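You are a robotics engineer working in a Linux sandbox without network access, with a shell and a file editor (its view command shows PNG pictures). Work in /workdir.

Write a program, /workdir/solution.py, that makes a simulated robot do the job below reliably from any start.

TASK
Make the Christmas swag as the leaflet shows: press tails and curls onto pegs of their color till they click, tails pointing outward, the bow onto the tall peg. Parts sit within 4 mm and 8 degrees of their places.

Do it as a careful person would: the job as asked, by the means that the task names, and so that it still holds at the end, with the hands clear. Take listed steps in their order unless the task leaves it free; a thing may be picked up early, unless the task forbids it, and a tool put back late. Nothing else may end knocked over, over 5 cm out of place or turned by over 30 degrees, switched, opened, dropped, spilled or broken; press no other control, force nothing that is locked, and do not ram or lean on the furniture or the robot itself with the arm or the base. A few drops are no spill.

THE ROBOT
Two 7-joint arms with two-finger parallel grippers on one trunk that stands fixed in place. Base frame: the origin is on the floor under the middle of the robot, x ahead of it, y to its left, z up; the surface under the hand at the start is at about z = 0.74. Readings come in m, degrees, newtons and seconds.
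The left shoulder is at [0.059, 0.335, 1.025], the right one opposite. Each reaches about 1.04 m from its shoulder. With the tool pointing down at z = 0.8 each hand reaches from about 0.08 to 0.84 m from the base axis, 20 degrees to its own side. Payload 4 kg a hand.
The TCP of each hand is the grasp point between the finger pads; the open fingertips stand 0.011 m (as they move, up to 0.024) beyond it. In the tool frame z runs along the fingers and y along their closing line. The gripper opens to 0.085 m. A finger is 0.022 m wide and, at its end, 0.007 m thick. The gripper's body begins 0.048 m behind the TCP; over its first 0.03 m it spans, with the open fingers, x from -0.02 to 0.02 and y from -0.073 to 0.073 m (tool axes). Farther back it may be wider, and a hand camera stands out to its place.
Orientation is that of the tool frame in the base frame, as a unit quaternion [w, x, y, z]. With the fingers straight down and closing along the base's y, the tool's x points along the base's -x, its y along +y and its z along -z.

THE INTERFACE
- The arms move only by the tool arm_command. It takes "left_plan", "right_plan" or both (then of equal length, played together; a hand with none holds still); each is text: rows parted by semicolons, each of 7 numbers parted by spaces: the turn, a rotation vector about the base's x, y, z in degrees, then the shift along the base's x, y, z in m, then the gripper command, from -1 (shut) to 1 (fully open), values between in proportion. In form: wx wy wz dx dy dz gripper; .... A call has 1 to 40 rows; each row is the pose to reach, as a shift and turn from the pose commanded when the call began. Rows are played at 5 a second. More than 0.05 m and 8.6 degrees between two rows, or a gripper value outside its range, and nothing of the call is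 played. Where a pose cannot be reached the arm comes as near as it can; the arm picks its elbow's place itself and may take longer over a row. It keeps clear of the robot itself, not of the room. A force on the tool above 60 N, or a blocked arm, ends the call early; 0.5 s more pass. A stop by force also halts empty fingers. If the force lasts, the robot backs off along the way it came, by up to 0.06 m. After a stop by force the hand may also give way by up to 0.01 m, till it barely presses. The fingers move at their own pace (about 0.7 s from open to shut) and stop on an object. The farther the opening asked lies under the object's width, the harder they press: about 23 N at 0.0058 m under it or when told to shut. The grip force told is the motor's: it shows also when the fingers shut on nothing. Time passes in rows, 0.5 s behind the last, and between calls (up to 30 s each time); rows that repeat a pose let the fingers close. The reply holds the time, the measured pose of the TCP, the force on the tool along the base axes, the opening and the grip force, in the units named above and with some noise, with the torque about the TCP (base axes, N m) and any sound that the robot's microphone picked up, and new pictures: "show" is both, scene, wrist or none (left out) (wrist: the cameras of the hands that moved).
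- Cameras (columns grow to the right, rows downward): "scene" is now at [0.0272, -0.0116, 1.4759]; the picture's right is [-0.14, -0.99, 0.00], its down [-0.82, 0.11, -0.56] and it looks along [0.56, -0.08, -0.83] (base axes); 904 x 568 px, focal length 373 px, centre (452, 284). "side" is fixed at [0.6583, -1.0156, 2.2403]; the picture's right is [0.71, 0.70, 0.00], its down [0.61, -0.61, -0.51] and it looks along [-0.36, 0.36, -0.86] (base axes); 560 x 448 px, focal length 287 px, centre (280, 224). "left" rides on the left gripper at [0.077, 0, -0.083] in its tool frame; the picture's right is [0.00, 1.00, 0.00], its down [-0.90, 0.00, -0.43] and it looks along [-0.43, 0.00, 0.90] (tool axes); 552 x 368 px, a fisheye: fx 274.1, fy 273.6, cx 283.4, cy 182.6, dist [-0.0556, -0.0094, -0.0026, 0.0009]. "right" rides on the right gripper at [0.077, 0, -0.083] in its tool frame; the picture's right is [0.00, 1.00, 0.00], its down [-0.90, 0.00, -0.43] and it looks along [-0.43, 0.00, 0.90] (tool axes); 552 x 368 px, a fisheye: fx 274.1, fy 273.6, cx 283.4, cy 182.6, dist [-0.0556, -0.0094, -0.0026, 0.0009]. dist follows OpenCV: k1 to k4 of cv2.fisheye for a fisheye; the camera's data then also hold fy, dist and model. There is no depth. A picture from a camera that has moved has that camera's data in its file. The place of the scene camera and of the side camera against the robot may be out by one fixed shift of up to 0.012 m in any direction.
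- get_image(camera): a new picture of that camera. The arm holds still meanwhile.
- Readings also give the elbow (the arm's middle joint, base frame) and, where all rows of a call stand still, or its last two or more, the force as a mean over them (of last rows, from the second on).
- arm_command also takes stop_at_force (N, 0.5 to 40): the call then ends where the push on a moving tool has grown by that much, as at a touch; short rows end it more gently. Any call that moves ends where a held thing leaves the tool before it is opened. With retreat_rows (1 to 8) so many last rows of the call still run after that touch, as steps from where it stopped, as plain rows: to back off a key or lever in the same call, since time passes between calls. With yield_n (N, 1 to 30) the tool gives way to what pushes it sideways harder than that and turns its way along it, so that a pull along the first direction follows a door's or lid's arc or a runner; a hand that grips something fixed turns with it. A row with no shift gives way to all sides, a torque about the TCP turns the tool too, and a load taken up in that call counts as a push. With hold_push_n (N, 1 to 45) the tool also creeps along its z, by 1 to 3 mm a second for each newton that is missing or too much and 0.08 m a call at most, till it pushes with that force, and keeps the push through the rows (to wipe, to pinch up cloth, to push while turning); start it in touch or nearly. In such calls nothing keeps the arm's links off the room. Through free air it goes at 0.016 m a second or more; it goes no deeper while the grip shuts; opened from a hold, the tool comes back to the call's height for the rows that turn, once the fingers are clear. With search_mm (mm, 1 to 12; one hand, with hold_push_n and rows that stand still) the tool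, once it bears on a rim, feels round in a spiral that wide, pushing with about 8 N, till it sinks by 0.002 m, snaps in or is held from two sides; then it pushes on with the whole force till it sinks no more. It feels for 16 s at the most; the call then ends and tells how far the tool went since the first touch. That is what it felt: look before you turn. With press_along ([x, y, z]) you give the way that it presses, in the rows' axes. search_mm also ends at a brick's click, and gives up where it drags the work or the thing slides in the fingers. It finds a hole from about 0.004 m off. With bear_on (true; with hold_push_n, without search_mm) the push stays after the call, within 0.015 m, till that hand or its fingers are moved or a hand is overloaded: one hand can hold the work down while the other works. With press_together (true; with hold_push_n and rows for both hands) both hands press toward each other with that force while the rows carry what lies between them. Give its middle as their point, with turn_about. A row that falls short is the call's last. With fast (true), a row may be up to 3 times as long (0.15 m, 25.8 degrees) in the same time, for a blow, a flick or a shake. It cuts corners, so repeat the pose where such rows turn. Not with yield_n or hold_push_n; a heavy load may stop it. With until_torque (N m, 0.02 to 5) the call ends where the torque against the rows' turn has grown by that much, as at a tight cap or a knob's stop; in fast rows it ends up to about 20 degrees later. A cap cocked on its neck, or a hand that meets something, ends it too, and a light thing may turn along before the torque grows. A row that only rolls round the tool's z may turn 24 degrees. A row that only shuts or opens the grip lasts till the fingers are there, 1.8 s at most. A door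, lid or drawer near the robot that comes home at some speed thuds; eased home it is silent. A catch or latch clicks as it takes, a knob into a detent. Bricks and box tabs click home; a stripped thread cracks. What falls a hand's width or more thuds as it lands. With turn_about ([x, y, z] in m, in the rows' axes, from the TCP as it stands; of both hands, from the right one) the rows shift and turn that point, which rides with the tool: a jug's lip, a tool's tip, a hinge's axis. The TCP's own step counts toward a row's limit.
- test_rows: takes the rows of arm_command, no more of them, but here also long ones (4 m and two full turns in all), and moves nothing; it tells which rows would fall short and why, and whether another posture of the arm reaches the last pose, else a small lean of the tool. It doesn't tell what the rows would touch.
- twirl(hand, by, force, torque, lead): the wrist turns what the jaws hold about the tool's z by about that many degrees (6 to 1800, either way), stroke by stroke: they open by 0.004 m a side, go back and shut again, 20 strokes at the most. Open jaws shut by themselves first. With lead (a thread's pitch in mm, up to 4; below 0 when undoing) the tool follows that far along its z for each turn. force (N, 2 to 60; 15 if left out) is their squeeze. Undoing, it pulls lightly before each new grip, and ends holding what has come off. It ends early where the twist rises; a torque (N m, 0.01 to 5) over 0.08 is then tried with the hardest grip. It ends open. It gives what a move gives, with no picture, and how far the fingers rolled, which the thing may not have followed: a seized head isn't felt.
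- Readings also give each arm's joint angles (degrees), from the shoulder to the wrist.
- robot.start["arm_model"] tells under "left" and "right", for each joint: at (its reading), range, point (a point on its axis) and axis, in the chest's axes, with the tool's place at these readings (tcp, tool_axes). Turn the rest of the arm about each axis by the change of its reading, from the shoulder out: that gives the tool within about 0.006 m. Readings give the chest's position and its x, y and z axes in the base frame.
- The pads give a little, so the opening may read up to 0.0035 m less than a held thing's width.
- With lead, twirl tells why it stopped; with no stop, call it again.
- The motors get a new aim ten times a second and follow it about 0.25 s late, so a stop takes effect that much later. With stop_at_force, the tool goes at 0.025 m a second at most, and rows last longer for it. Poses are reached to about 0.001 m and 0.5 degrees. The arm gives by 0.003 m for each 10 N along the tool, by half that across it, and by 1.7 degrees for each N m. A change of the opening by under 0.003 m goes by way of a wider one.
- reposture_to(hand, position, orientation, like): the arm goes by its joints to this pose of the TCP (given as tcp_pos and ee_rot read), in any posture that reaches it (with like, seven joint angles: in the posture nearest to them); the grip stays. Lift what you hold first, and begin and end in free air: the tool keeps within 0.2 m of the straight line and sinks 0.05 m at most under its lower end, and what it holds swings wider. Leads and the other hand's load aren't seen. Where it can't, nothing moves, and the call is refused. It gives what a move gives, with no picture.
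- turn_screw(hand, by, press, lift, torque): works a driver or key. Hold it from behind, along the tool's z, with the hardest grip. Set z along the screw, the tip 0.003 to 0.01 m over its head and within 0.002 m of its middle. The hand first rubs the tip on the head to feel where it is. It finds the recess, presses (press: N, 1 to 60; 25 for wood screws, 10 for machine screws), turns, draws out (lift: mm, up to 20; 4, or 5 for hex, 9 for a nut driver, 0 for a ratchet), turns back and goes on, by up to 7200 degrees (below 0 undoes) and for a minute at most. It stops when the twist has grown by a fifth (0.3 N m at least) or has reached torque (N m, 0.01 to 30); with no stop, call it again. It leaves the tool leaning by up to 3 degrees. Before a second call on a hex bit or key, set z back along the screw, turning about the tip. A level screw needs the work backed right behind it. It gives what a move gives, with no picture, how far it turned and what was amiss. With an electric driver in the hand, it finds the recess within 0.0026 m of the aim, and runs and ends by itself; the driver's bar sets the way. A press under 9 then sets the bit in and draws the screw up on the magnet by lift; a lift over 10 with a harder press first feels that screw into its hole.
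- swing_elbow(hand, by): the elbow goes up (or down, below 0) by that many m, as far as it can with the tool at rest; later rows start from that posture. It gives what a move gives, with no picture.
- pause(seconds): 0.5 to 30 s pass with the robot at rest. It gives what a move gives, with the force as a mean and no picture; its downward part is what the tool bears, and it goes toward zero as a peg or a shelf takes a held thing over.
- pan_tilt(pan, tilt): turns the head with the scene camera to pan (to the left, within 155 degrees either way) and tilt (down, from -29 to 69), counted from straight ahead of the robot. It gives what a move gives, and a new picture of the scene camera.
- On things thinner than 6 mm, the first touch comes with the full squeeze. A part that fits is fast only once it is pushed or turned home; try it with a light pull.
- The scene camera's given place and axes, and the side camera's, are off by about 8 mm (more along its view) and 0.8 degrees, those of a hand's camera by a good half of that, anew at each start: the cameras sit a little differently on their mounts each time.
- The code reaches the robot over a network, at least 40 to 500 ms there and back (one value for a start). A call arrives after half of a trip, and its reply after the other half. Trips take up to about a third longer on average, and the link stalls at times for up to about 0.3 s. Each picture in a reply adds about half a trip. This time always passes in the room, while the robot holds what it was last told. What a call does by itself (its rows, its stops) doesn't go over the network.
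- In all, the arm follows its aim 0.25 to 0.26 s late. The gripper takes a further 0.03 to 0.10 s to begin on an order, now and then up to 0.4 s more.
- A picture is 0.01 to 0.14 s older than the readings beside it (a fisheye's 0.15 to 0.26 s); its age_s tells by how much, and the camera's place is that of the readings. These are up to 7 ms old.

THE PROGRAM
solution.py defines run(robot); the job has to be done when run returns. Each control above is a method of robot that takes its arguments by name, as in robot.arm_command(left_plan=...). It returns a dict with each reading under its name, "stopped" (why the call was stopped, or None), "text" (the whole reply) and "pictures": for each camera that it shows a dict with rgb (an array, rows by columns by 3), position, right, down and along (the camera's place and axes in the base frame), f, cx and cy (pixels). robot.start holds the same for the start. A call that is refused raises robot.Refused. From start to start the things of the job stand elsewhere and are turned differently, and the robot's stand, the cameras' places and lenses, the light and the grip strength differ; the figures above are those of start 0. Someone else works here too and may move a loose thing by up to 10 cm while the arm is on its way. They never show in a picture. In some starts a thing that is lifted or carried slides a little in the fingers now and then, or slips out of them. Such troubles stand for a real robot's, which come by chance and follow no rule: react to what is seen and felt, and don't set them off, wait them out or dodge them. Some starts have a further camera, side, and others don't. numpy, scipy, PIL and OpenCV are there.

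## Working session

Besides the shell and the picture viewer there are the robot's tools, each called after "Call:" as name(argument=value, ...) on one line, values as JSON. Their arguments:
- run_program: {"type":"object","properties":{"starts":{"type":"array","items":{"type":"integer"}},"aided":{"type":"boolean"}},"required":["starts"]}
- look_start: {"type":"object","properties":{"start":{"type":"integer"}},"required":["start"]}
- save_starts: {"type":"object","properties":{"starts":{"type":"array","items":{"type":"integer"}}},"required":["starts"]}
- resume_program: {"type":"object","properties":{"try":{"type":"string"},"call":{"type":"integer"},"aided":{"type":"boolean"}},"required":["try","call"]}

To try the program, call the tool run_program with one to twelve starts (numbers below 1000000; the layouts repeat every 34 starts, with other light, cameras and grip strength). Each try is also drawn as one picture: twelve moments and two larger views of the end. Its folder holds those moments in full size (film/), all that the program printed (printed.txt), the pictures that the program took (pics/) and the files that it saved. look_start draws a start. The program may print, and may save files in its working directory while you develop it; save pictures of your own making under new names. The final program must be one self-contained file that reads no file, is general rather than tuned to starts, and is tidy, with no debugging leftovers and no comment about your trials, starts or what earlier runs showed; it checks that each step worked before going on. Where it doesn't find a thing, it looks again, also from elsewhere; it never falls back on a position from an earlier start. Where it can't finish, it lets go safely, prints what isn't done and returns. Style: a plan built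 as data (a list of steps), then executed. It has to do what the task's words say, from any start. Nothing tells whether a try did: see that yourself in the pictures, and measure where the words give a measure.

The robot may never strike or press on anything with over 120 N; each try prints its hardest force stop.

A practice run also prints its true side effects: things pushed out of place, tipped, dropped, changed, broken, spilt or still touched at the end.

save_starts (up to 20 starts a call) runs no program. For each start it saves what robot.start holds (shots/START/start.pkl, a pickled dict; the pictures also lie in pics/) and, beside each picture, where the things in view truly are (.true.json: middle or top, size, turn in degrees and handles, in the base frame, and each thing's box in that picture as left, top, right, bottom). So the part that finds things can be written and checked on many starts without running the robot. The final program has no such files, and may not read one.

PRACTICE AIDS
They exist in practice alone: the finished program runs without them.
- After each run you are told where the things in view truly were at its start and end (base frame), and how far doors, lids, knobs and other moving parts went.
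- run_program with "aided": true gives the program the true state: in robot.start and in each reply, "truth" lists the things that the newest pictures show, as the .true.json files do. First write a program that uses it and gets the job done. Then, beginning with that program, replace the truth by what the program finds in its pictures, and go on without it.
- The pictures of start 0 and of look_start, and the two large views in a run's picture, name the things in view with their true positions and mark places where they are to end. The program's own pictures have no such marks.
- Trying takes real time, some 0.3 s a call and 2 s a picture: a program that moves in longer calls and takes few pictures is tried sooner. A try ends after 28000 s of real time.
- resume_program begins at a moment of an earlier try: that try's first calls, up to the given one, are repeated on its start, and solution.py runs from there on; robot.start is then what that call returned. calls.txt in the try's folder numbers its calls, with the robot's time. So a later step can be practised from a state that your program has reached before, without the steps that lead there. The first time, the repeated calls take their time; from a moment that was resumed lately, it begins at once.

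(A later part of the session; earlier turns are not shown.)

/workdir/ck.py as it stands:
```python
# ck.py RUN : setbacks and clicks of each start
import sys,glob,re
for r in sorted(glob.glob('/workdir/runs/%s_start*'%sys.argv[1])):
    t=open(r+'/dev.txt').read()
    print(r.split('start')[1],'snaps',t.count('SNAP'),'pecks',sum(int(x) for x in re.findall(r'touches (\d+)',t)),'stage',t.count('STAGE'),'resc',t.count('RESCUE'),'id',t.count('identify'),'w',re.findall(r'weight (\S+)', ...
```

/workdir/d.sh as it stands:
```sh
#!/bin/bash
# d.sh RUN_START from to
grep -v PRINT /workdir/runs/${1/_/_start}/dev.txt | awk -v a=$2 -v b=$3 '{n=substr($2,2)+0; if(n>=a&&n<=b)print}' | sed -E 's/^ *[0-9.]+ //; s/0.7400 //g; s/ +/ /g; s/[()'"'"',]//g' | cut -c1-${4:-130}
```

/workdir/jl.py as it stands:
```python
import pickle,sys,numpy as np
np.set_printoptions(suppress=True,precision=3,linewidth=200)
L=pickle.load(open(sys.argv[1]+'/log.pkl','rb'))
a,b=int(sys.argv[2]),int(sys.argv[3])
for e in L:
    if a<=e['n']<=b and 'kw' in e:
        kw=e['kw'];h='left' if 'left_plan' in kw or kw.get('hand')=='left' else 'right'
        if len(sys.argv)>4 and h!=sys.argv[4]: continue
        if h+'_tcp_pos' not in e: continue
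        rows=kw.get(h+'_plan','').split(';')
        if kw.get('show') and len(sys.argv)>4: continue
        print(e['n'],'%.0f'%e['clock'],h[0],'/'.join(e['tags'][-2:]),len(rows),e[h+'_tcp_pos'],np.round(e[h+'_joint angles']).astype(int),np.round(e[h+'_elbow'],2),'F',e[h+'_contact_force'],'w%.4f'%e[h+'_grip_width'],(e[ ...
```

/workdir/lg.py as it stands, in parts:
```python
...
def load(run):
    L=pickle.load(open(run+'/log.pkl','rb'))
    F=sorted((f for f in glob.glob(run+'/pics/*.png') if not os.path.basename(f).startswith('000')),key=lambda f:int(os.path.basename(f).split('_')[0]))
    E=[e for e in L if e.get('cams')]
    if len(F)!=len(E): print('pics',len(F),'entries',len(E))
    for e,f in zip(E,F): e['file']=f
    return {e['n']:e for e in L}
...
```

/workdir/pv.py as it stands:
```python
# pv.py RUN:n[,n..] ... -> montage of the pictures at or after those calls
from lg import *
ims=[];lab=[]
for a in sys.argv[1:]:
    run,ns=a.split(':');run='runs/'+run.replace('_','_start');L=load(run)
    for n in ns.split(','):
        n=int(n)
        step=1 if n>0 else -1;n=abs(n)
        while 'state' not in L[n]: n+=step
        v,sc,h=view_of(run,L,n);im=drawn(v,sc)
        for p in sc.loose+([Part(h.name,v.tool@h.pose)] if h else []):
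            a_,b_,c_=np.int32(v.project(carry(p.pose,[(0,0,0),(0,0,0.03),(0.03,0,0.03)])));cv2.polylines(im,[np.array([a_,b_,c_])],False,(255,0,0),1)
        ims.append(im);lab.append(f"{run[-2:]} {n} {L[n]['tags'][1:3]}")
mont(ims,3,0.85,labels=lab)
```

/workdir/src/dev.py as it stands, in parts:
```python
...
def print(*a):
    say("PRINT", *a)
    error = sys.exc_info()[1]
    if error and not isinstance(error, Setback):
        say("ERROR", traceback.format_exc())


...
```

Call:
run_program(starts=[89,91,92,97,98,100,104,107,114,115,119,122])

```text
start 89: the program ran to its end; ended at 1296 s after 618 calls; force stops 0; side effects: none; picture: runs/027_start89/film.png
truly, at the start (base frame, m): wire tree frame middle [0.533, 0.149, 0.763], turned -92.0 degrees; dotted ribbon tails middle [0.481, 0.486, 0.757], turned 98.0 degrees; dotted ribbon tails middle [0.38, 0.686, 0.757], turned 69.0 degrees; dotted ribbon tails middle [0.751, 0.672, 0.757], turned 9.0 degrees; dotted ribbon tails middle [0.563, 0.657, 0.757], turned -174.0 degrees; striped ribbon tails middle [0.362, -0.349, 0.757], turned 0.0 degrees; striped ribbon tails middle [0.339, -0.508, 0.757], turned 55.0 degrees; striped ribbon tails middle [0.548, -0.309, 0.757], turned -1.0 degrees; striped ribbon tails middle [0.489, -0.515, 0.757], turned -2.0 degrees; jute curl bundle middle [0.289, 0.392, 0.779], turned -125.0 degrees; jute curl bundle middle [0.613, 0.537, 0.779], turned -120.0 degrees; jute curl bundle middle [0.708, 0.496, 0.779], turned -156.0 degrees; jute curl bundle middle [0.919, 0.423, 0.779], turned -127.0 degrees; red mesh curl bundle middle [0.419, -0.179, 0.779], turned 89.0 degrees; red mesh curl bundle middle [0.725, -0.54, 0.779], turned -21.0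 degrees; red mesh curl bundle middle [0.613, -0.543, 0.779], turned 25.0 degrees
truly, at the end (base frame, m): wire tree frame middle [0.528, 0.157, 0.763], turned -92.0 degrees; dotted ribbon tails middle [0.624, 0.028, 0.765], turned -11.0 degrees; dotted ribbon tails middle [0.699, 0.3, 0.765], turned -12.0 degrees; dotted ribbon tails middle [0.422, 0.034, 0.765], turned -172.0 degrees; dotted ribbon tails middle [0.368, 0.312, 0.765], turned -172.0 degrees; striped ribbon tails middle [0.519, -0.12, 0.765], turned -90.0 degrees; striped ribbon tails middle [0.666, 0.179, 0.765], turned -11.0 degrees; striped ribbon tails middle [0.537, 0.406, 0.765], turned 88.0 degrees; striped ribbon tails middle [0.392, 0.186, 0.765], turned -170.0 degrees; jute curl bundle middle [0.524, 0.048, 0.787], turned -91.0 degrees; jute curl bundle middle [0.529, 0.198, 0.787], turned -92.0 degrees; jute curl bundle middle [0.527, 0.123, 0.787], turned 177.0 degrees; jute curl bundle middle [0.522, -0.019, 0.787], turned -93.0 degrees; red mesh curl bundle middle [0.606, 0.225, 0.787], turned 88.0 degrees; red mesh curl bundle middle [0.589, 0.156, 0.787], turned -1.0 degrees; red mesh curl bundle middle [0.581, 0.086, 0.787], turned -3.0 degrees
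snaps 19 setbacks 1 clock 1295.9 real 1716 cpu 94

start 91: the program ran to its end; ended at 1384 s after 669 calls; force stops 0; side effects: none; picture: runs/027_start91/film.png
truly, at the start (base frame, m): wire tree frame middle [0.415, 0.158, 0.763], turned -84.0 degrees; dotted ribbon tails middle [0.257, 0.522, 0.757], turned 2.0 degrees; dotted ribbon tails middle [0.32, 0.693, 0.757], turned -151.0 degrees; dotted ribbon tails middle [0.382, 0.506, 0.757], turned -1.0 degrees; dotted ribbon tails middle [0.507, 0.671, 0.757], turned 12.0 degrees; striped ribbon tails middle [0.261, -0.32, 0.757], turned 84.0 degrees; striped ribbon tails middle [0.259, -0.524, 0.757], turned 92.0 degrees; striped ribbon tails middle [0.434, -0.3, 0.757], turned 6.0 degrees; striped ribbon tails middle [0.409, -0.488, 0.757], turned -4.0 degrees; jute curl bundle middle [0.681, 0.416, 0.779], turned -36.0 degrees; jute curl bundle middle [0.524, 0.509, 0.779], turned -98.0 degrees; jute curl bundle middle [0.63, 0.508, 0.779], turned -174.0 degrees; jute curl bundle middle [0.712, 0.555, 0.779], turned -78.0 degrees; red mesh curl bundle middle [0.264, -0.423, 0.779], turned -3.0 degrees; red mesh curl bundle middle [0.372, -0.155, 0.779], turned 84.0 degrees; red mesh curl bundle middle [0.527, -0.545, 0.779], turned -12.0 degrees
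truly, at the end (base frame, m): wire tree frame middle [0.405, 0.164, 0.763], turned -85.0 degrees; dotted ribbon tails middle [0.516, 0.047, 0.765], turned -4.0 degrees; dotted ribbon tails middle [0.315, 0.029, 0.765], turned -165.0 degrees; dotted ribbon tails middle [0.227, 0.298, 0.765], turned -165.0 degrees; dotted ribbon tails middle [0.557, 0.326, 0.765], turned -5.0 degrees; striped ribbon tails middle [0.428, -0.112, 0.765], turned -85.0 degrees; striped ribbon tails middle [0.266, 0.177, 0.765], turned -164.0 degrees; striped ribbon tails middle [0.383, 0.412, 0.765], turned 95.0 degrees; striped ribbon tails middle [0.539, 0.202, 0.765], turned -4.0 degrees; jute curl bundle middle [0.407, 0.13, 0.787], turned -86.0 degrees; jute curl bundle middle [0.401, 0.205, 0.787], turned -86.0 degrees; jute curl bundle middle [0.42, -0.011, 0.787], turned -176.0 degrees; jute curl bundle middle [0.414, 0.055, 0.787], turned -86.0 degrees; red mesh curl bundle middle [0.355, 0.091, 0.787], turned -86.0 degrees; red mesh curl bundle middle [0.474, 0.241, 0.787], turned -177.0 degrees; red mesh curl bundle middle [0.465, 0.17, 0.787], turned 5.0 degrees
snaps 19 setbacks 1 clock 1384.1 real 1805 cpu 113

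start 92: the program ran to its end; ended at 1080 s after 568 calls; force stops 0; side effects: none; picture: runs/027_start92/film.png
truly, at the start (base frame, m): wire tree frame middle [0.493, 0.022, 0.763], turned -90.0 degrees; dotted ribbon tails middle [0.365, 0.469, 0.757], turned -8.0 degrees; dotted ribbon tails middle [0.38, 0.624, 0.757], turned 7.0 degrees; dotted ribbon tails middle [0.515, 0.48, 0.757], turned 0.0 degrees; dotted ribbon tails middle [0.554, 0.633, 0.757], turned 103.0 degrees; striped ribbon tails middle [0.349, -0.385, 0.757], turned 91.0 degrees; striped ribbon tails middle [0.352, -0.583, 0.757], turned -34.0 degrees; striped ribbon tails middle [0.493, -0.398, 0.757], turned 3.0 degrees; striped ribbon tails middle [0.498, -0.554, 0.757], turned 0.0 degrees; jute curl bundle middle [0.429, 0.329, 0.779], turned 150.0 degrees; jute curl bundle middle [0.724, 0.45, 0.779], turned -164.0 degrees; jute curl bundle middle [0.625, 0.406, 0.779], turned 80.0 degrees; jute curl bundle middle [0.71, 0.527, 0.779], turned -179.0 degrees; red mesh curl bundle middle [0.618, -0.394, 0.779], turned 94.0 degrees; red mesh curl bundle middle [0.697, -0.536, 0.779], turned -166.0 degrees; red mesh curl bundle middle [0.613, -0.533, 0.779], turned 13.0 degrees
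truly, at the end (base frame, m): wire tree frame middle [0.495, 0.024, 0.763], turned -91.0 degrees; dotted ribbon tails middle [0.391, -0.1, 0.765], turned -171.0 degrees; dotted ribbon tails middle [0.333, 0.176, 0.765], turned -171.0 degrees; dotted ribbon tails middle [0.665, 0.169, 0.765], turned -11.0 degrees; dotted ribbon tails middle [0.593, -0.104, 0.765], turned -11.0 degrees; striped ribbon tails middle [0.49, -0.253, 0.765], turned -89.0 degrees; striped ribbon tails middle [0.359, 0.052, 0.765], turned -170.0 degrees; striped ribbon tails middle [0.633, 0.047, 0.765], turned -10.0 degrees; striped ribbon tails middle [0.501, 0.273, 0.765], turned 90.0 degrees; jute curl bundle middle [0.495, -0.01, 0.787], turned 88.0 degrees; jute curl bundle middle [0.493, -0.085, 0.787], turned 161.0 degrees; jute curl bundle middle [0.496, 0.065, 0.787], turned 88.0 degrees; jute curl bundle middle [0.491, -0.152, 0.787], turned 89.0 degrees; red mesh curl bundle middle [0.573, 0.093, 0.787], turned 89.0 degrees; red mesh curl bundle middle [0.556, 0.024, 0.787], turned 179.0 degrees; red mesh curl bundle middle [0.421, 0.097, 0.787], turned -2.0 degrees
snaps 19 setbacks 0 clock 1080.0 real 1546 cpu 87

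start 97: the program ran to its end; ended at 1536 s after 789 calls; force stops 0; side effects: none; picture: runs/027_start97/film.png
truly, at the start (base frame, m): wire tree frame middle [0.517, -0.067, 0.763], turned -89.0 degrees; dotted ribbon tails middle [0.312, 0.305, 0.757], turned -21.0 degrees; dotted ribbon tails middle [0.333, 0.53, 0.757], turned -64.0 degrees; dotted ribbon tails middle [0.487, 0.383, 0.757], turned 1.0 degrees; dotted ribbon tails middle [0.749, 0.486, 0.757], turned 21.0 degrees; striped ribbon tails middle [0.325, -0.41, 0.757], turned 0.0 degrees; striped ribbon tails middle [0.307, -0.638, 0.757], turned 2.0 degrees; striped ribbon tails middle [0.456, -0.502, 0.757], turned 6.0 degrees; striped ribbon tails middle [0.429, -0.674, 0.757], turned -2.0 degrees; jute curl bundle middle [0.593, 0.391, 0.779], turned 51.0 degrees; jute curl bundle middle [0.777, 0.278, 0.779], turned 1.0 degrees; jute curl bundle middle [0.443, 0.237, 0.779], turned -120.0 degrees; jute curl bundle middle [0.607, 0.292, 0.779], turned -68.0 degrees; red mesh curl bundle middle [0.873, -0.558, 0.779], turned -100.0 degrees; red mesh curl bundle middle [0.717, -0.63, 0.779], turned 35.0 degrees; red mesh curl bundle middle [0.584, -0.553, 0.779], turned 91.0 degrees
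truly, at the end (base frame, m): wire tree frame middle [0.511, -0.059, 0.763], turned -89.0 degrees; dotted ribbon tails middle [0.615, -0.182, 0.765], turned -8.0 degrees; dotted ribbon tails middle [0.413, -0.187, 0.765], turned -168.0 degrees; dotted ribbon tails middle [0.343, 0.086, 0.765], turned -169.0 degrees; dotted ribbon tails middle [0.674, 0.094, 0.765], turned -8.0 degrees; striped ribbon tails middle [0.518, -0.335, 0.765], turned -88.0 degrees; striped ribbon tails middle [0.647, -0.03, 0.765], turned -9.0 degrees; striped ribbon tails middle [0.506, 0.191, 0.765], turned 92.0 degrees; striped ribbon tails middle [0.374, -0.036, 0.765], turned -168.0 degrees; jute curl bundle middle [0.512, -0.092, 0.787], turned 0.0 degrees; jute curl bundle middle [0.515, -0.234, 0.787], turned -91.0 degrees; jute curl bundle middle [0.514, -0.167, 0.787], turned -90.0 degrees; jute curl bundle middle [0.51, -0.017, 0.787], turned -89.0 degrees; red mesh curl bundle middle [0.457, -0.129, 0.787], turned -178.0 degrees; red mesh curl bundle middle [0.569, -0.126, 0.787], turned -90.0 degrees; red mesh curl bundle middle [0.434, 0.011, 0.787], turned 91.0 degrees
snaps 19 setbacks 2 clock 1536.1 real 1962 cpu 108

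start 98: the program ran to its end; ended at 1185 s after 605 calls; force stops 0; side effects: none; picture: runs/027_start98/film.png
truly, at the start (base frame, m): wire tree frame middle [0.446, 0.025, 0.763], turned -92.0 degrees; dotted ribbon tails middle [0.239, 0.448, 0.757], turned -5.0 degrees; dotted ribbon tails middle [0.28, 0.645, 0.757], turned 1.0 degrees; dotted ribbon tails middle [0.458, 0.432, 0.757], turned -32.0 degrees; dotted ribbon tails middle [0.434, 0.63, 0.757], turned 0.0 degrees; striped ribbon tails middle [0.258, -0.335, 0.757], turned -3.0 degrees; striped ribbon tails middle [0.255, -0.609, 0.757], turned 91.0 degrees; striped ribbon tails middle [0.408, -0.395, 0.757], turned 0.0 degrees; striped ribbon tails middle [0.447, -0.558, 0.757], turned 166.0 degrees; jute curl bundle middle [0.534, 0.597, 0.779], turned 110.0 degrees; jute curl bundle middle [0.585, 0.485, 0.779], turned 73.0 degrees; jute curl bundle middle [0.784, 0.439, 0.779], turned 179.0 degrees; jute curl bundle middle [0.753, 0.569, 0.779], turned -17.0 degrees; red mesh curl bundle middle [0.366, -0.283, 0.779], turned -62.0 degrees; red mesh curl bundle middle [0.524, -0.295, 0.779], turned -108.0 degrees; red mesh curl bundle middle [0.644, -0.598, 0.779], turned 138.0 degrees
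truly, at the end (base frame, m): wire tree frame middle [0.427, 0.025, 0.763], turned -93.0 degrees; dotted ribbon tails middle [0.319, -0.096, 0.765], turned -172.0 degrees; dotted ribbon tails middle [0.521, -0.105, 0.765], turned -12.0 degrees; dotted ribbon tails middle [0.269, 0.182, 0.765], turned -172.0 degrees; dotted ribbon tails middle [0.6, 0.165, 0.765], turned -13.0 degrees; striped ribbon tails middle [0.292, 0.059, 0.765], turned -173.0 degrees; striped ribbon tails middle [0.565, 0.044, 0.765], turned -13.0 degrees; striped ribbon tails middle [0.441, 0.274, 0.765], turned 86.0 degrees; striped ribbon tails middle [0.412, -0.251, 0.765], turned -93.0 degrees; jute curl bundle middle [0.425, -0.008, 0.787], turned 86.0 degrees; jute curl bundle middle [0.429, 0.067, 0.787], turned 86.0 degrees; jute curl bundle middle [0.418, -0.15, 0.787], turned 87.0 degrees; jute curl bundle middle [0.421, -0.083, 0.787], turned -94.0 degrees; red mesh curl bundle middle [0.506, 0.092, 0.787], turned 176.0 degrees; red mesh curl bundle middle [0.479, -0.046, 0.787], turned -94.0 degrees; red mesh curl bundle middle [0.488, 0.023, 0.787], turned 175.0 degrees
snaps 19 setbacks 1 clock 1184.6 real 1614 cpu 85

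start 100: the program ran to its end; ended at 1788 s after 792 calls; force stops 0; side effects: none; picture: runs/027_start100/film.png
truly, at the start (base frame, m): wire tree frame middle [0.48, 0.046, 0.763], turned -83.0 degrees; dotted ribbon tails middle [0.382, 0.438, 0.757], turned -6.0 degrees; dotted ribbon tails middle [0.349, 0.602, 0.757], turned -91.0 degrees; dotted ribbon tails middle [0.521, 0.419, 0.757], turned 4.0 degrees; dotted ribbon tails middle [0.572, 0.584, 0.757], turned 137.0 degrees; striped ribbon tails middle [0.349, -0.421, 0.757], turned -66.0 degrees; striped ribbon tails middle [0.329, -0.601, 0.757], turned 62.0 degrees; striped ribbon tails middle [0.511, -0.439, 0.757], turned -2.0 degrees; striped ribbon tails middle [0.524, -0.618, 0.757], turned 108.0 degrees; jute curl bundle middle [0.72, 0.55, 0.779], turned 12.0 degrees; jute curl bundle middle [0.697, 0.451, 0.779], turned -114.0 degrees; jute curl bundle middle [0.633, 0.366, 0.779], turned -113.0 degrees; jute curl bundle middle [0.798, 0.326, 0.779], turned 152.0 degrees; red mesh curl bundle middle [0.51, -0.274, 0.779], turned 149.0 degrees; red mesh curl bundle middle [0.615, -0.363, 0.779], turned -161.0 degrees; red mesh curl bundle middle [0.874, -0.491, 0.779], turned 82.0 degrees
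truly, at the end (base frame, m): wire tree frame middle [0.468, 0.052, 0.763], turned -85.0 degrees; dotted ribbon tails middle [0.289, 0.184, 0.765], turned -164.0 degrees; dotted ribbon tails middle [0.58, -0.063, 0.765], turned -4.0 degrees; dotted ribbon tails middle [0.379, -0.083, 0.765], turned -164.0 degrees; dotted ribbon tails middle [0.618, 0.216, 0.765], turned -5.0 degrees; striped ribbon tails middle [0.495, -0.223, 0.765], turned -84.0 degrees; striped ribbon tails middle [0.601, 0.092, 0.765], turned -4.0 degrees; striped ribbon tails middle [0.443, 0.3, 0.765], turned 96.0 degrees; striped ribbon tails middle [0.329, 0.064, 0.765], turned -163.0 degrees; jute curl bundle middle [0.478, -0.056, 0.787], turned 4.0 degrees; jute curl bundle middle [0.471, 0.019, 0.787], turned -175.0 degrees; jute curl bundle middle [0.464, 0.093, 0.787], turned -85.0 degrees; jute curl bundle middle [0.484, -0.123, 0.787], turned 96.0 degrees; red mesh curl bundle middle [0.536, 0.13, 0.787], turned -175.0 degrees; red mesh curl bundle middle [0.385, 0.116, 0.787], turned -85.0 degrees; red mesh curl bundle middle [0.418, -0.022, 0.787], turned 6.0 degrees
snaps 19 setbacks 2 clock 1787.8 real 2105 cpu 133

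start 104: the program ran to its end; ended at 1249 s after 619 calls; force stops 0; side effects: none; picture: runs/027_start104/film.png
truly, at the start (base frame, m): wire tree frame middle [0.419, 0.051, 0.763], turned 76.0 degrees; dotted ribbon tails middle [0.301, 0.51, 0.757], turned 159.0 degrees; dotted ribbon tails middle [0.276, 0.673, 0.757], turned -3.0 degrees; dotted ribbon tails middle [0.566, 0.653, 0.757], turned -93.0 degrees; dotted ribbon tails middle [0.429, 0.677, 0.757], turned -4.0 degrees; striped ribbon tails middle [0.271, -0.331, 0.757], turned -6.0 degrees; striped ribbon tails middle [0.259, -0.498, 0.757], turned -71.0 degrees; striped ribbon tails middle [0.416, -0.353, 0.757], turned 6.0 degrees; striped ribbon tails middle [0.415, -0.507, 0.757], turned 3.0 degrees; jute curl bundle middle [0.626, 0.523, 0.779], turned 122.0 degrees; jute curl bundle middle [0.479, 0.545, 0.779], turned 27.0 degrees; jute curl bundle middle [0.69, 0.429, 0.779], turned -42.0 degrees; jute curl bundle middle [0.801, 0.532, 0.779], turned 7.0 degrees; red mesh curl bundle middle [0.536, -0.313, 0.779], turned -30.0 degrees; red mesh curl bundle middle [0.756, -0.348, 0.779], turned -149.0 degrees; red mesh curl bundle middle [0.556, -0.542, 0.779], turned 75.0 degrees
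truly, at the end (base frame, m): wire tree frame middle [0.426, 0.047, 0.763], turned 77.0 degrees; dotted ribbon tails middle [0.356, 0.193, 0.765], turned 157.0 degrees; dotted ribbon tails middle [0.231, -0.061, 0.765], turned 157.0 degrees; dotted ribbon tails middle [0.553, 0.147, 0.765], turned -3.0 degrees; dotted ribbon tails middle [0.554, -0.134, 0.765], turned -2.0 degrees; striped ribbon tails middle [0.489, 0.317, 0.765], turned 77.0 degrees; striped ribbon tails middle [0.554, -0.009, 0.765], turned -3.0 degrees; striped ribbon tails middle [0.288, 0.053, 0.765], turned 156.0 degrees; striped ribbon tails middle [0.37, -0.196, 0.765], turned -104.0 degrees; jute curl bundle middle [0.434, 0.08, 0.787], turned 75.0 degrees; jute curl bundle middle [0.417, 0.007, 0.787], turned -14.0 degrees; jute curl bundle middle [0.451, 0.153, 0.787], turned -13.0 degrees; jute curl bundle middle [0.466, 0.218, 0.787], turned 77.0 degrees; red mesh curl bundle middle [0.367, 0.06, 0.787], turned -13.0 degrees; red mesh curl bundle middle [0.387, 0.127, 0.787], turned 77.0 degrees; red mesh curl bundle middle [0.336, -0.005, 0.787], turned 76.0 degrees
snaps 19 setbacks 1 clock 1248.9 real 1690 cpu 91

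start 107: the program ran to its end; ended at 1317 s after 628 calls; force stops 0; side effects: none; picture: runs/027_start107/film.png
truly, at the start (base frame, m): wire tree frame middle [0.414, -0.117, 0.763], turned 106.0 degrees; dotted ribbon tails middle [0.242, 0.273, 0.757], turned -59.0 degrees; dotted ribbon tails middle [0.263, 0.535, 0.757], turned 30.0 degrees; dotted ribbon tails middle [0.4, 0.311, 0.757], turned 5.0 degrees; dotted ribbon tails middle [0.408, 0.525, 0.757], turned 0.0 degrees; striped ribbon tails middle [0.273, -0.484, 0.757], turned -1.0 degrees; striped ribbon tails middle [0.239, -0.648, 0.757], turned 9.0 degrees; striped ribbon tails middle [0.396, -0.483, 0.757], turned 0.0 degrees; striped ribbon tails middle [0.378, -0.664, 0.757], turned 172.0 degrees; jute curl bundle middle [0.541, 0.357, 0.779], turned 56.0 degrees; jute curl bundle middle [0.656, 0.305, 0.779], turned -176.0 degrees; jute curl bundle middle [0.565, 0.262, 0.779], turned 15.0 degrees; jute curl bundle middle [0.515, 0.56, 0.779], turned 166.0 degrees; red mesh curl bundle middle [0.496, -0.685, 0.779], turned 71.0 degrees; red mesh curl bundle middle [0.535, -0.476, 0.779], turned -109.0 degrees; red mesh curl bundle middle [0.625, -0.495, 0.779], turned 176.0 degrees
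truly, at the end (base frame, m): wire tree frame middle [0.395, -0.108, 0.763], turned 107.0 degrees; dotted ribbon tails middle [0.454, 0.042, 0.765], turned 27.0 degrees; dotted ribbon tails middle [0.261, -0.017, 0.765], turned -173.0 degrees; dotted ribbon tails middle [0.597, -0.2, 0.765], turned 29.0 degrees; dotted ribbon tails middle [0.281, -0.3, 0.765], turned -172.0 degrees; striped ribbon tails middle [0.312, 0.156, 0.765], turned 108.0 degrees; striped ribbon tails middle [0.469, -0.346, 0.765], turned -73.0 degrees; striped ribbon tails middle [0.272, -0.174, 0.765], turned -172.0 degrees; striped ribbon tails middle [0.533, -0.091, 0.765], turned 28.0 degrees; jute curl bundle middle [0.362, -0.004, 0.787], turned 16.0 degrees; jute curl bundle middle [0.385, -0.076, 0.787], turned -164.0 degrees; jute curl bundle middle [0.407, -0.147, 0.787], turned 16.0 degrees; jute curl bundle middle [0.342, 0.06, 0.787], turned 107.0 degrees; red mesh curl bundle middle [0.453, -0.091, 0.787], turned 108.0 degrees; red mesh curl bundle middle [0.337, -0.127, 0.787], turned -73.0 degrees; red mesh curl bundle middle [0.343, -0.199, 0.787], turned -164.0 degrees
snaps 19 setbacks 0 clock 1317.3 real 1724 cpu 90

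start 114: the program ran to its end; ended at 1092 s after 593 calls; force stops 0; side effects: none; picture: runs/027_start114/film.png
truly, at the start (base frame, m): wire tree frame middle [0.422, 0.169, 0.763], turned 81.0 degrees; dotted ribbon tails middle [0.322, 0.509, 0.757], turned -94.0 degrees; dotted ribbon tails middle [0.305, 0.748, 0.757], turned 102.0 degrees; dotted ribbon tails middle [0.494, 0.519, 0.757], turned 0.0 degrees; dotted ribbon tails middle [0.467, 0.733, 0.757], turned -1.0 degrees; striped ribbon tails middle [0.328, -0.222, 0.757], turned 178.0 degrees; striped ribbon tails middle [0.313, -0.403, 0.757], turned 101.0 degrees; striped ribbon tails middle [0.487, -0.3, 0.757], turned -61.0 degrees; striped ribbon tails middle [0.483, -0.457, 0.757], turned -2.0 degrees; jute curl bundle middle [0.598, 0.734, 0.779], turned 170.0 degrees; jute curl bundle middle [0.596, 0.498, 0.779], turned -112.0 degrees; jute curl bundle middle [0.685, 0.495, 0.779], turned 157.0 degrees; jute curl bundle middle [0.823, 0.555, 0.779], turned -76.0 degrees; red mesh curl bundle middle [0.448, -0.177, 0.779], turned -163.0 degrees; red mesh curl bundle middle [0.664, -0.134, 0.779], turned 13.0 degrees; red mesh curl bundle middle [0.681, -0.455, 0.779], turned 6.0 degrees
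truly, at the end (base frame, m): wire tree frame middle [0.419, 0.164, 0.763], turned 80.0 degrees; dotted ribbon tails middle [0.541, 0.272, 0.765], turned 1.0 degrees; dotted ribbon tails middle [0.342, 0.305, 0.765], turned 161.0 degrees; dotted ribbon tails middle [0.555, -0.011, 0.765], turned 0.0 degrees; dotted ribbon tails middle [0.229, 0.047, 0.765], turned 160.0 degrees; striped ribbon tails middle [0.467, 0.437, 0.765], turned 81.0 degrees; striped ribbon tails middle [0.549, 0.114, 0.765], turned 0.0 degrees; striped ribbon tails middle [0.374, -0.081, 0.765], turned -100.0 degrees; striped ribbon tails middle [0.28, 0.163, 0.765], turned 160.0 degrees; jute curl bundle middle [0.438, 0.271, 0.787], turned -100.0 degrees; jute curl bundle middle [0.412, 0.124, 0.787], turned -101.0 degrees; jute curl bundle middle [0.425, 0.197, 0.787], turned 170.0 degrees; jute curl bundle middle [0.45, 0.337, 0.787], turned -9.0 degrees; red mesh curl bundle middle [0.481, 0.081, 0.787], turned 169.0 degrees; red mesh curl bundle middle [0.479, 0.152, 0.787], turned -10.0 degrees; red mesh curl bundle middle [0.376, 0.242, 0.787], turned -11.0 degrees
snaps 19 setbacks 0 clock 1091.7 real 1562 cpu 86

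start 115: the program ran to its end; ended at 1336 s after 631 calls; force stops 0; side effects: none; picture: runs/027_start115/film.png
truly, at the start (base frame, m): wire tree frame middle [0.412, -0.022, 0.763], turned -84.0 degrees; dotted ribbon tails middle [0.257, 0.346, 0.757], turned -148.0 degrees; dotted ribbon tails middle [0.313, 0.531, 0.757], turned -18.0 degrees; dotted ribbon tails middle [0.439, 0.332, 0.757], turned -7.0 degrees; dotted ribbon tails middle [0.478, 0.564, 0.757], turned 72.0 degrees; striped ribbon tails middle [0.286, -0.394, 0.757], turned 18.0 degrees; striped ribbon tails middle [0.261, -0.676, 0.757], turned 1.0 degrees; striped ribbon tails middle [0.455, -0.479, 0.757], turned 85.0 degrees; striped ribbon tails middle [0.407, -0.66, 0.757], turned 3.0 degrees; jute curl bundle middle [0.823, 0.356, 0.779], turned -39.0 degrees; jute curl bundle middle [0.574, 0.439, 0.779], turned 112.0 degrees; jute curl bundle middle [0.592, 0.31, 0.779], turned 3.0 degrees; jute curl bundle middle [0.653, 0.567, 0.779], turned 86.0 degrees; red mesh curl bundle middle [0.517, -0.334, 0.779], turned -165.0 degrees; red mesh curl bundle middle [0.603, -0.549, 0.779], turned 44.0 degrees; red mesh curl bundle middle [0.59, -0.701, 0.779], turned -120.0 degrees
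truly, at the end (base frame, m): wire tree frame middle [0.414, -0.022, 0.763], turned -84.0 degrees; dotted ribbon tails middle [0.326, -0.157, 0.765], turned -165.0 degrees; dotted ribbon tails middle [0.527, -0.138, 0.765], turned -6.0 degrees; dotted ribbon tails middle [0.564, 0.143, 0.765], turned -4.0 degrees; dotted ribbon tails middle [0.235, 0.11, 0.765], turned -164.0 degrees; striped ribbon tails middle [0.442, -0.297, 0.765], turned -84.0 degrees; striped ribbon tails middle [0.548, 0.018, 0.765], turned -4.0 degrees; striped ribbon tails middle [0.276, -0.009, 0.765], turned -165.0 degrees; striped ribbon tails middle [0.39, 0.227, 0.765], turned 96.0 degrees; jute curl bundle middle [0.432, -0.196, 0.787], turned -85.0 degrees; jute curl bundle middle [0.418, -0.055, 0.787], turned 95.0 degrees; jute curl bundle middle [0.41, 0.02, 0.787], turned 5.0 degrees; jute curl bundle middle [0.425, -0.13, 0.787], turned 5.0 degrees; red mesh curl bundle middle [0.483, 0.057, 0.787], turned -84.0 degrees; red mesh curl bundle middle [0.475, -0.014, 0.787], turned 95.0 degrees; red mesh curl bundle middle [0.332, 0.042, 0.787], turned -84.0 degrees
snaps 19 setbacks 0 clock 1335.7 real 1758 cpu 83

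start 119: the program ran to its end; ended at 1409 s after 642 calls; force stops 0; side effects: none; picture: runs/027_start119/film.png
truly, at the start (base frame, m): wire tree frame middle [0.45, -0.032, 0.763], turned -89.0 degrees; dotted ribbon tails middle [0.262, 0.332, 0.757], turned -4.0 degrees; dotted ribbon tails middle [0.278, 0.547, 0.757], turned 2.0 degrees; dotted ribbon tails middle [0.418, 0.366, 0.757], turned -1.0 degrees; dotted ribbon tails middle [0.409, 0.527, 0.757], turned 4.0 degrees; striped ribbon tails middle [0.256, -0.461, 0.757], turned 52.0 degrees; striped ribbon tails middle [0.252, -0.662, 0.757], turned 3.0 degrees; striped ribbon tails middle [0.412, -0.504, 0.757], turned 1.0 degrees; striped ribbon tails middle [0.415, -0.66, 0.757], turned -6.0 degrees; jute curl bundle middle [0.708, 0.226, 0.779], turned 3.0 degrees; jute curl bundle middle [0.513, 0.544, 0.779], turned -172.0 degrees; jute curl bundle middle [0.535, 0.281, 0.779], turned -151.0 degrees; jute curl bundle middle [0.614, 0.314, 0.779], turned 177.0 degrees; red mesh curl bundle middle [0.513, -0.445, 0.779], turned -161.0 degrees; red mesh curl bundle middle [0.54, -0.535, 0.779], turned -147.0 degrees; red mesh curl bundle middle [0.598, -0.426, 0.779], turned -52.0 degrees
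truly, at the end (base frame, m): wire tree frame middle [0.411, -0.02, 0.763], turned -90.0 degrees; dotted ribbon tails middle [0.31, -0.147, 0.765], turned -169.0 degrees; dotted ribbon tails middle [0.512, -0.147, 0.765], turned -10.0 degrees; dotted ribbon tails middle [0.245, 0.128, 0.765], turned -170.0 degrees; dotted ribbon tails middle [0.577, 0.129, 0.765], turned -9.0 degrees; striped ribbon tails middle [0.413, -0.297, 0.765], turned -88.0 degrees; striped ribbon tails middle [0.41, 0.229, 0.765], turned 91.0 degrees; striped ribbon tails middle [0.274, 0.004, 0.765], turned -168.0 degrees; striped ribbon tails middle [0.548, 0.007, 0.765], turned -9.0 degrees; jute curl bundle middle [0.411, 0.021, 0.787], turned -2.0 degrees; jute curl bundle middle [0.411, -0.196, 0.787], turned 180.0 degrees; jute curl bundle middle [0.411, -0.129, 0.787], turned -180.0 degrees; jute curl bundle middle [0.411, -0.054, 0.787], turned 91.0 degrees; red mesh curl bundle middle [0.467, -0.089, 0.787], turned -180.0 degrees; red mesh curl bundle middle [0.355, -0.089, 0.787], turned -179.0 degrees; red mesh curl bundle middle [0.472, -0.019, 0.787], turned 0.0 degrees
snaps 19 setbacks 2 clock 1408.8 real 1838 cpu 95

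start 122: the program ran to its end; ended at 1544 s after 842 calls; force stops 0; side effects: none; picture: runs/027_start122/film.png
truly, at the start (base frame, m): wire tree frame middle [0.478, 0.003, 0.763], turned -93.0 degrees; dotted ribbon tails middle [0.372, 0.411, 0.757], turned 79.0 degrees; dotted ribbon tails middle [0.31, 0.567, 0.757], turned 5.0 degrees; dotted ribbon tails middle [0.765, 0.472, 0.757], turned 107.0 degrees; dotted ribbon tails middle [0.445, 0.589, 0.757], turned 10.0 degrees; striped ribbon tails middle [0.3, -0.355, 0.757], turned -47.0 degrees; striped ribbon tails middle [0.31, -0.563, 0.757], turned 79.0 degrees; striped ribbon tails middle [0.458, -0.445, 0.757], turned 0.0 degrees; striped ribbon tails middle [0.499, -0.597, 0.757], turned -8.0 degrees; jute curl bundle middle [0.612, 0.352, 0.779], turned 58.0 degrees; jute curl bundle middle [0.745, 0.321, 0.779], turned 135.0 degrees; jute curl bundle middle [0.557, 0.517, 0.779], turned 110.0 degrees; jute curl bundle middle [0.666, 0.613, 0.779], turned -79.0 degrees; red mesh curl bundle middle [0.785, -0.458, 0.779], turned 29.0 degrees; red mesh curl bundle middle [0.557, -0.408, 0.779], turned -72.0 degrees; red mesh curl bundle middle [0.595, -0.322, 0.779], turned -24.0 degrees
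truly, at the end (base frame, m): wire tree frame middle [0.468, 0.001, 0.763], turned -94.0 degrees; dotted ribbon tails middle [0.561, -0.131, 0.765], turned -13.0 degrees; dotted ribbon tails middle [0.312, 0.16, 0.765], turned -173.0 degrees; dotted ribbon tails middle [0.359, -0.119, 0.765], turned -173.0 degrees; dotted ribbon tails middle [0.643, 0.139, 0.765], turned -14.0 degrees; striped ribbon tails middle [0.45, -0.275, 0.765], turned -94.0 degrees; striped ribbon tails middle [0.333, 0.035, 0.765], turned -173.0 degrees; striped ribbon tails middle [0.606, 0.019, 0.765], turned -13.0 degrees; striped ribbon tails middle [0.484, 0.25, 0.765], turned 86.0 degrees; jute curl bundle middle [0.466, -0.032, 0.787], turned -4.0 degrees; jute curl bundle middle [0.461, -0.107, 0.787], turned 86.0 degrees; jute curl bundle middle [0.471, 0.042, 0.787], turned 86.0 degrees; jute curl bundle middle [0.457, -0.174, 0.787], turned 175.0 degrees; red mesh curl bundle middle [0.52, -0.071, 0.787], turned -94.0 degrees; red mesh curl bundle middle [0.549, 0.067, 0.787], turned -94.0 degrees; red mesh curl bundle middle [0.397, 0.077, 0.787], turned -4.0 degrees
snaps 19 setbacks 3 clock 1544.1 real 2060 cpu 105
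```

```bash
cd /workdir; cp -r src src_027; python3 ck.py 027 | cut -c1-400; ./d.sh 027_92 280 380 160; python3 s.py 026_88
```

```text
100 snaps 19 pecks 22 stage 8 resc 0 id 5 w ['0.1', '0.18', '-0.0', '-0.06', '-0.03']  ['#101 dotted tail slipped out of fingers', '#290 dotted tail slipped out of fingers']
104 snaps 19 pecks 23 stage 3 resc 0 id 0 w []  ['#110 dotted tail slipped out of fingers']
107 snaps 19 pecks 34 stage 2 resc 0 id 0 w []  []
114 snaps 19 pecks 30 stage 1 resc 0 id 0 w []  []
115 snaps 19 pecks 33 stage 2 resc 0 id 0 w []  []
119 snaps 19 pecks 24 stage 1 resc 0 id 1 w ['-0.02']  ['#202 dotted tail slipped out of fingers', '#438 jute curl slipped out of fingers']
122 snaps 19 pecks 51 stage 2 resc 2 id 0 w []  ['#267 dotted tail did not click', '#307 striped tail has been moved', '#418 striped tail did not click']
89 snaps 19 pecks 25 stage 3 resc 0 id 1 w []  ['#183 striped tail has been moved']
91 snaps 19 pecks 21 stage 5 resc 0 id 2 w ['0.03', '-0.13']  ['#358 jute curl has been moved']
92 snaps 19 pecks 26 stage 2 resc 0 id 0 w []  []
97 snaps 19 pecks 46 stage 5 resc 0 id 0 w []  ['#108 dotted tail has been moved', '#177 dotted tail did not click']
98 snaps 19 pecks 26 stage 1 resc 0 id 0 w []  ['#325 red curl slipped out of fingers']
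#282 frame None 0.4929 0.0114 y-90.0 t0 -0.0012 0.0000 -0.0001 y-1.9 t0
#286 frame None 0.4929 0.0114 y-90.0 t0 -0.0012 0.0000 -0.0001 y-1.9 t0
#292 SNAP 8 touches 6
#292 STEP press a jute curl onto the tan peg at -0.055 +0.000
#297 choose l jut0.6239 0.4067 y-99.7 t0 s0.85 c0.0 tw [163. 212.] ln -0.0 -0.0 
#304 held w0.0522 0.0000 0.0002 0.0006 y-0.1 t0
#307 frame True 0.4922 0.0119 y-90.7 t0 0.0000 0.0002 0.0006 y-0.1 t0
#309 frame True 0.4923 0.0115 y-90.7 t0 0.0000 0.0002 0.0006 y-0.1 t0
#315 SNAP 9 touches 1
#315 STEP press a jute curl onto the tan peg at +0.020 +0.000
#318 choose l jut0.4277 0.3285 y150.5 t0 s0.88 c0.2 tw [152. 128.] ln -0.0 -0.0 
#325 held w0.0523 -0.0003 0.0000 0.0003 y-0.1 t0
#328 frame True 0.4928 0.0113 y-90.7 t0 -0.0003 0.0000 0.0003 y-0.1 t0
#330 frame True 0.4927 0.0114 y-90.8 t0 -0.0003 0.0000 0.0003 y-0.1 t0
#336 SNAP 10 touches 1
#336 STEP press a jute curl onto the tan peg at +0.095 +0.000
#339 choose l jut0.7241 0.4491 y-163.5 t0 s0.86 c0.4 tw [ 97. 133.] ln -0.0 -0.0 
#346 held w0.0519 0.0000 0.0001 -0.0002 y-0.0 t1
#349 frame True 0.4925 0.0110 y-90.7 t0 0.0000 0.0001 -0.0002 y-0.0 t1
#351 frame True 0.4924 0.0111 y-90.7 t0 0.0000 0.0001 -0.0002 y-0.0 t1
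#355 SNAP 11 touches 1
#355 STEP press a jute curl onto the tan peg at +0.162 +0.000
#358 choose l jut0.7096 0.5259 y-178.6 t0 s0.81 c0.6 tw [165. 138.] ln -0.0 -0.0 
#365 held w0.0521 -0.0000 0.0000 0.0006 y-0.1 t0
#369 frame True 0.4928 0.0109 y-90.7 t0 0.0003 0.0000 0.0017 y6.9 t0
#371 frame None 0.4928 0.0109 y-90.7 t0 0.0003 0.0000 0.0017 y6.9 t0
#377 SNAP 12 touches 1
#377 STEP press a red curl onto the red peg at -0.085 +0.076
#12 id dot 695 496 748 y-94 t89 .80 lv0.90 | #12 NONE dot 695 496 748 y-94 t89 .80 | #12 RESCUE dot l c23.7 w34+14 7 -13 17 30 0 90 | #20 weight 0.15 | #122 SB dotted tail did not click | #153 SNAP 4 x14 | #153 STOPPED
```

```bash
cd /workdir; python3 jl.py runs/027_start92 343 356 left | cut -c1-190; python3 pv.py 027_92:345,349,351,358,369,380
```

```text
343 663 l mount/pick_up 9 [0.7246, 0.4487, 0.8122] [ -6  63  12  46 -11  72  89] [0.43 0.38 1.22] F [-0.1, 1.1, 0.3] w0.0655  
344 664 l mount/pick_up 4 [0.7244, 0.4488, 0.8119] [ -6  63  12  46 -11  72  89] [0.43 0.38 1.22] F [0.6, 0.1, 0.6] w0.0519  
346 667 l mount/pick_up 3 [0.7242, 0.4486, 0.8322] [ -6  61  12  44 -11  74  88] [0.43 0.38 1.23] F [-0.1, 0.4, 0.7] w0.0519  
347 669 l press_on/travel 10 [0.6156, 0.2015, 0.9265] [19 41 12 70 -8 70 74] [0.32 0.25 1.34] F [-0.2, 0.3, 0.0] w0.0519  
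348 672 l press_on/travel 9 [0.4913, -0.0865, 0.9281] [48 45 10 61 -8 75 52] [0.26 0.11 1.32] F [-0.9, 0.0, 0.4] w0.0519  
350 677 l mount/press_on 16 [0.4907, -0.0827, 0.8508] [48 49  9 68 -7 64 52] [0.27 0.09 1.3 ] F [0.5, 0.9, 0.1] w0.0519  
352 679 l mount/press_on 4 [0.4914, -0.0831, 0.8356] [48 50  9 68 -8 63 52] [0.28 0.09 1.29] F [-0.7, 0.0, 0.2] w0.0519  
353 681 l mount/press_on 6 [0.4917, -0.0833, 0.8289] [48 50  9 70 -8 60 52] [0.28 0.09 1.29] F [0.9, 0.0, 1.1] w0.0507 stopped in row 6 (left hand):  snap
354 683 l press_on/let_go 4 [0.4917, -0.0832, 0.8288] [48 50  9 70 -8 60 52] [0.28 0.09 1.29] F [0.6, -0.1, -0.6] w0.0588  
355 684 l press_on/let_go 4 [0.4911, -0.0833, 0.8641] [48 48  9 68 -7 65 52] [0.28 0.1  1.31] F [-0.2, 0.3, 0.3] w0.0588  
356 687 l look_at/travel 10 [0.5716, 0.2603, 0.8862] [ 21  37  22  86 -15  59  45] [0.3  0.24 1.36] F [0.9, 0.0, 0.8] w0.0588  
```

View /workdir/v/a.png

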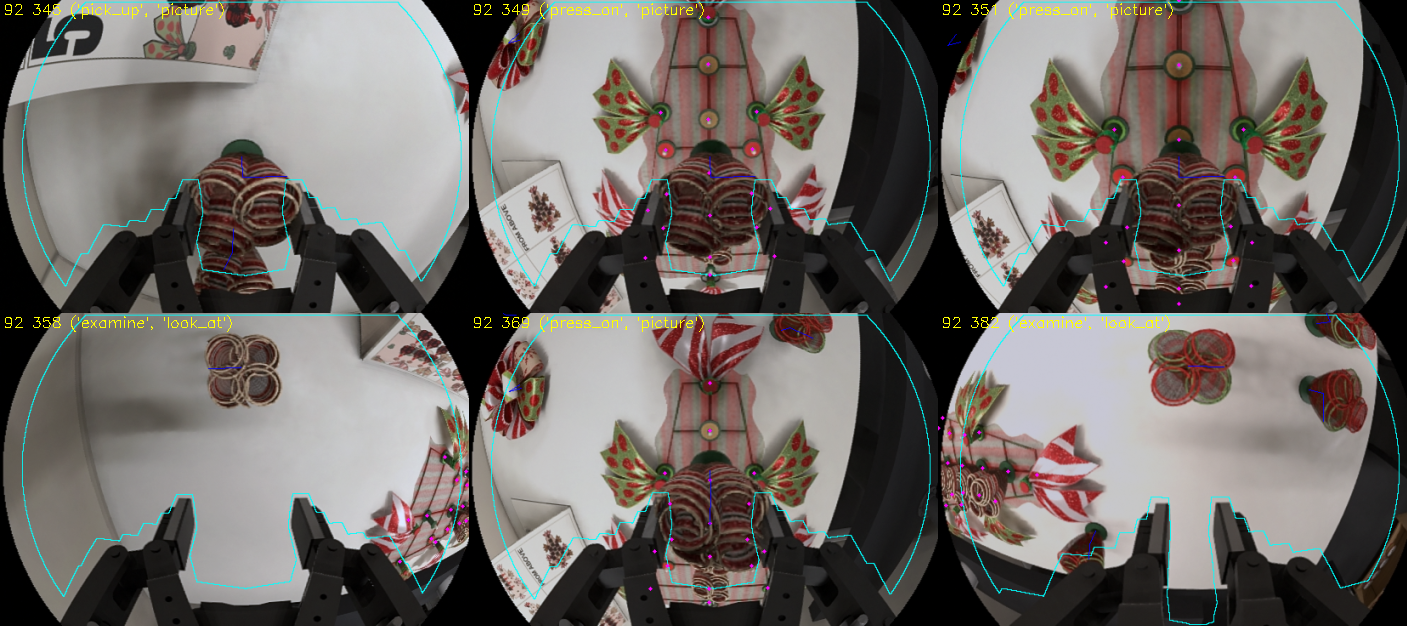

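```bash
cd /workdir && ls runs/027_start92 | head -20; grep -n "PIN_LENGTH\b.*=\|SEAT_Z =\|DISC_Z" src/p1_shapes.py | head -4; cat > t43.py <<'E'
import pickle,glob,sys,numpy as np,re
from collections import Counter
rows=[]
for run in sorted(glob.glob('runs/02[157]_start*')):
    L=pickle.load(open(run+'/log.pkl','rb'));st=None
    for i,e in enumerate(L):
        if 'state' in e: st=e['state']
        if 'snap' in str(e.get('heard')) and st['hold']:
            a=st['arm'];name=st['hold'][0];hp=st['hold'][1]
            dz=lambda x:(x[a+'_tcp_pos'][2]+(st['tool'][:3,:3]@hp[:3,3])[2]-0.748)*1000
            rows.append((run[5:8]+'_'+run.split('start')[1],e['n'],name,'push_home' in e['tags'],bool(e['stopped']),round(dz(e),1),round((e[a+'_grip_width']-L[i-1][a+'_grip_width'])*1000,1),e[a+'_contact_force'],e['kw'].get('stop_at_force'),re.findall(r'row (\d+)',str(e['stopped'])),e['kw'][a+'_plan'].count(';')+1))
pickle.dump(rows,open('snaps.pkl','wb'))
for kind in('tail','curl','bow'):
    R=[r for r in rows if kind in r[2]]
    print(kind,len(R),Counter((r[3],r[4],r[8]) for r in R))
    for key in sorted({(r[3],r[4]) for r in R}):
        z=[r[5] for r in R if (r[3],r[4])==key];print('  ',key,np.percentile(z,[0,10,50,90,100]).round(1))
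for r in rows:
    if 'curl' in r[2] and not r[3]: print(r)
E
python3 t43.py | head -70
```

```text
calls.txt
dev.txt
film
film.png
log.pkl
pics
printed.txt
solution.py
6:DISC_Z = 0.008
7:PIN_LENGTH = 0.011
9:SEAT_Z = {"green": DISC_Z, "white": DISC_Z, "tan": DISC_Z, "red": DISC_Z, "tall": 0.036}
193:    post = [(0.006, DISC_Z), (0.006, seat - 0.003), (0.009, seat - 0.003), (0.009, seat), (0.003, seat)]
tail 286 Counter({(True, True, 5): 269, (True, False, 5): 14, (True, False, 15): 3})
   (True, False) [-4.4 -2.7 -1.6  0.   0.5]
   (True, True) [-2.8 -1.  -0.4  0.1  2.2]
curl 353 Counter({(True, True, 5): 348, (True, False, 5): 4, (False, True, 5): 1})
   (False, True) [8.7 8.7 8.7 8.7 8.7]
   (True, False) [-0.3 -0.3 -0.2 -0.1 -0.1]
   (True, True) [-1.2 -0.4 -0.1  0.3  2. ]
bow 35 Counter({(True, True, 5): 34, (True, False, 5): 1})
   (True, False) [25.8 25.8 25.8 25.8 25.8]
   (True, True) [27.4 27.7 28.1 29.7 30.1]
('027_92', 353, 'jute curl', False, True, np.float64(8.7), -1.2, [0.9, 0.0, 1.1], 5, ['6'], 6)
```

```bash
cd /workdir && cat > t44.py <<'E'
import pickle,glob,sys,numpy as np,re
from collections import Counter,defaultdict
Z=defaultdict(list);tw=[];dw=defaultdict(list)
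for run in sorted(glob.glob('runs/02[157]_start*')):
    L=pickle.load(open(run+'/log.pkl','rb'));st=None;nm=run[5:8]+'_'+run.split('start')[1]
    for i,e in enumerate(L):
        if 'state' in e: st=e['state']
        if not st or not st['hold'] or 'press_on' not in e['tags'] or e.get('call')!='arm_command': continue
        a=st['arm'];name=st['hold'][0].split()[-1];hp=st['hold'][1]
        if a+'_plan' not in e['kw']: continue
        dz=(e[a+'_tcp_pos'][2]+(st['tool'][:3,:3]@hp[:3,3])[2]-0.748-0.028*(name=='bow'))*1000
        if e['tags'][-1]=='press_on' and e['kw'].get('stop_at_force')==5 and L[i-1]['kw'].get('stop_at_force')==6:
            Z[name,bool(e['stopped'])].append(round(dz));dw[name,bool(e['stopped']),dz<7.15].append((e[a+'_grip_width']-L[i-1][a+'_grip_width'])*1000)
            last=(bool(e['stopped']),round(dz,1),round((e[a+'_grip_width']-L[i-1][a+'_grip_width'])*1000,1))
        if e['tags'][-1]=='push_home' and 'stop_at_force' not in e['kw']:
            tw.append((nm,e['n'],name,round(float(e['kw'][a+'_plan'].split(';')[-1].split()[2]),1),last))
for k,v in sorted(Z.items()): print(k,len(v),sorted(Counter(v).items()))
for k,v in sorted(dw.items()): print(k,len(v),np.percentile(v,[0,5,50,95,100]).round(1))
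print(len(tw),Counter(t[2] for t in tw))
for t in tw:
    if abs(t[3])>4: print(t)
E
python3 t44.py | sed 's/np.float64//g'
```

```text
('bow', False) 35 [(1, 1), (4, 17), (5, 15), (6, 2)]
('bow', True) 13 [(9, 4), (10, 1), (11, 4), (12, 2), (13, 2)]
('curl', False) 353 [(2, 2), (3, 33), (4, 161), (5, 124), (6, 30), (7, 3)]
('curl', True) 161 [(8, 6), (9, 50), (10, 30), (11, 46), (12, 21), (13, 8)]
('tail', False) 320 [(-10, 1), (-5, 2), (-4, 14), (-3, 9), (-2, 1), (2, 2), (3, 30), (4, 128), (5, 104), (6, 21), (7, 4), (8, 3), (9, 1)]
('tail', True) 145 [(6, 2), (7, 4), (8, 17), (9, 39), (10, 30), (11, 45), (12, 7), (13, 1)]
('bow', False, np.True_) 35 [0. 0. 0. 0. 0.]
('bow', True, np.False_) 13 [0. 0. 0. 0. 0.]
('curl', False, np.False_) 1 [0. 0. 0. 0. 0.]
('curl', False, np.True_) 352 [0. 0. 0. 0. 0.]
('curl', True, np.False_) 161 [-1.2  0.   0.   0.   0. ]
('tail', False, np.False_) 5 [0. 0. 0. 0. 0.]
('tail', False, np.True_) 315 [-1.4  0.   0.   0.   0. ]
('tail', True, np.False_) 142 [0. 0. 0. 0. 0.]
('tail', True, np.True_) 3 [0. 0. 0. 0. 0.]
0 Counter()
```

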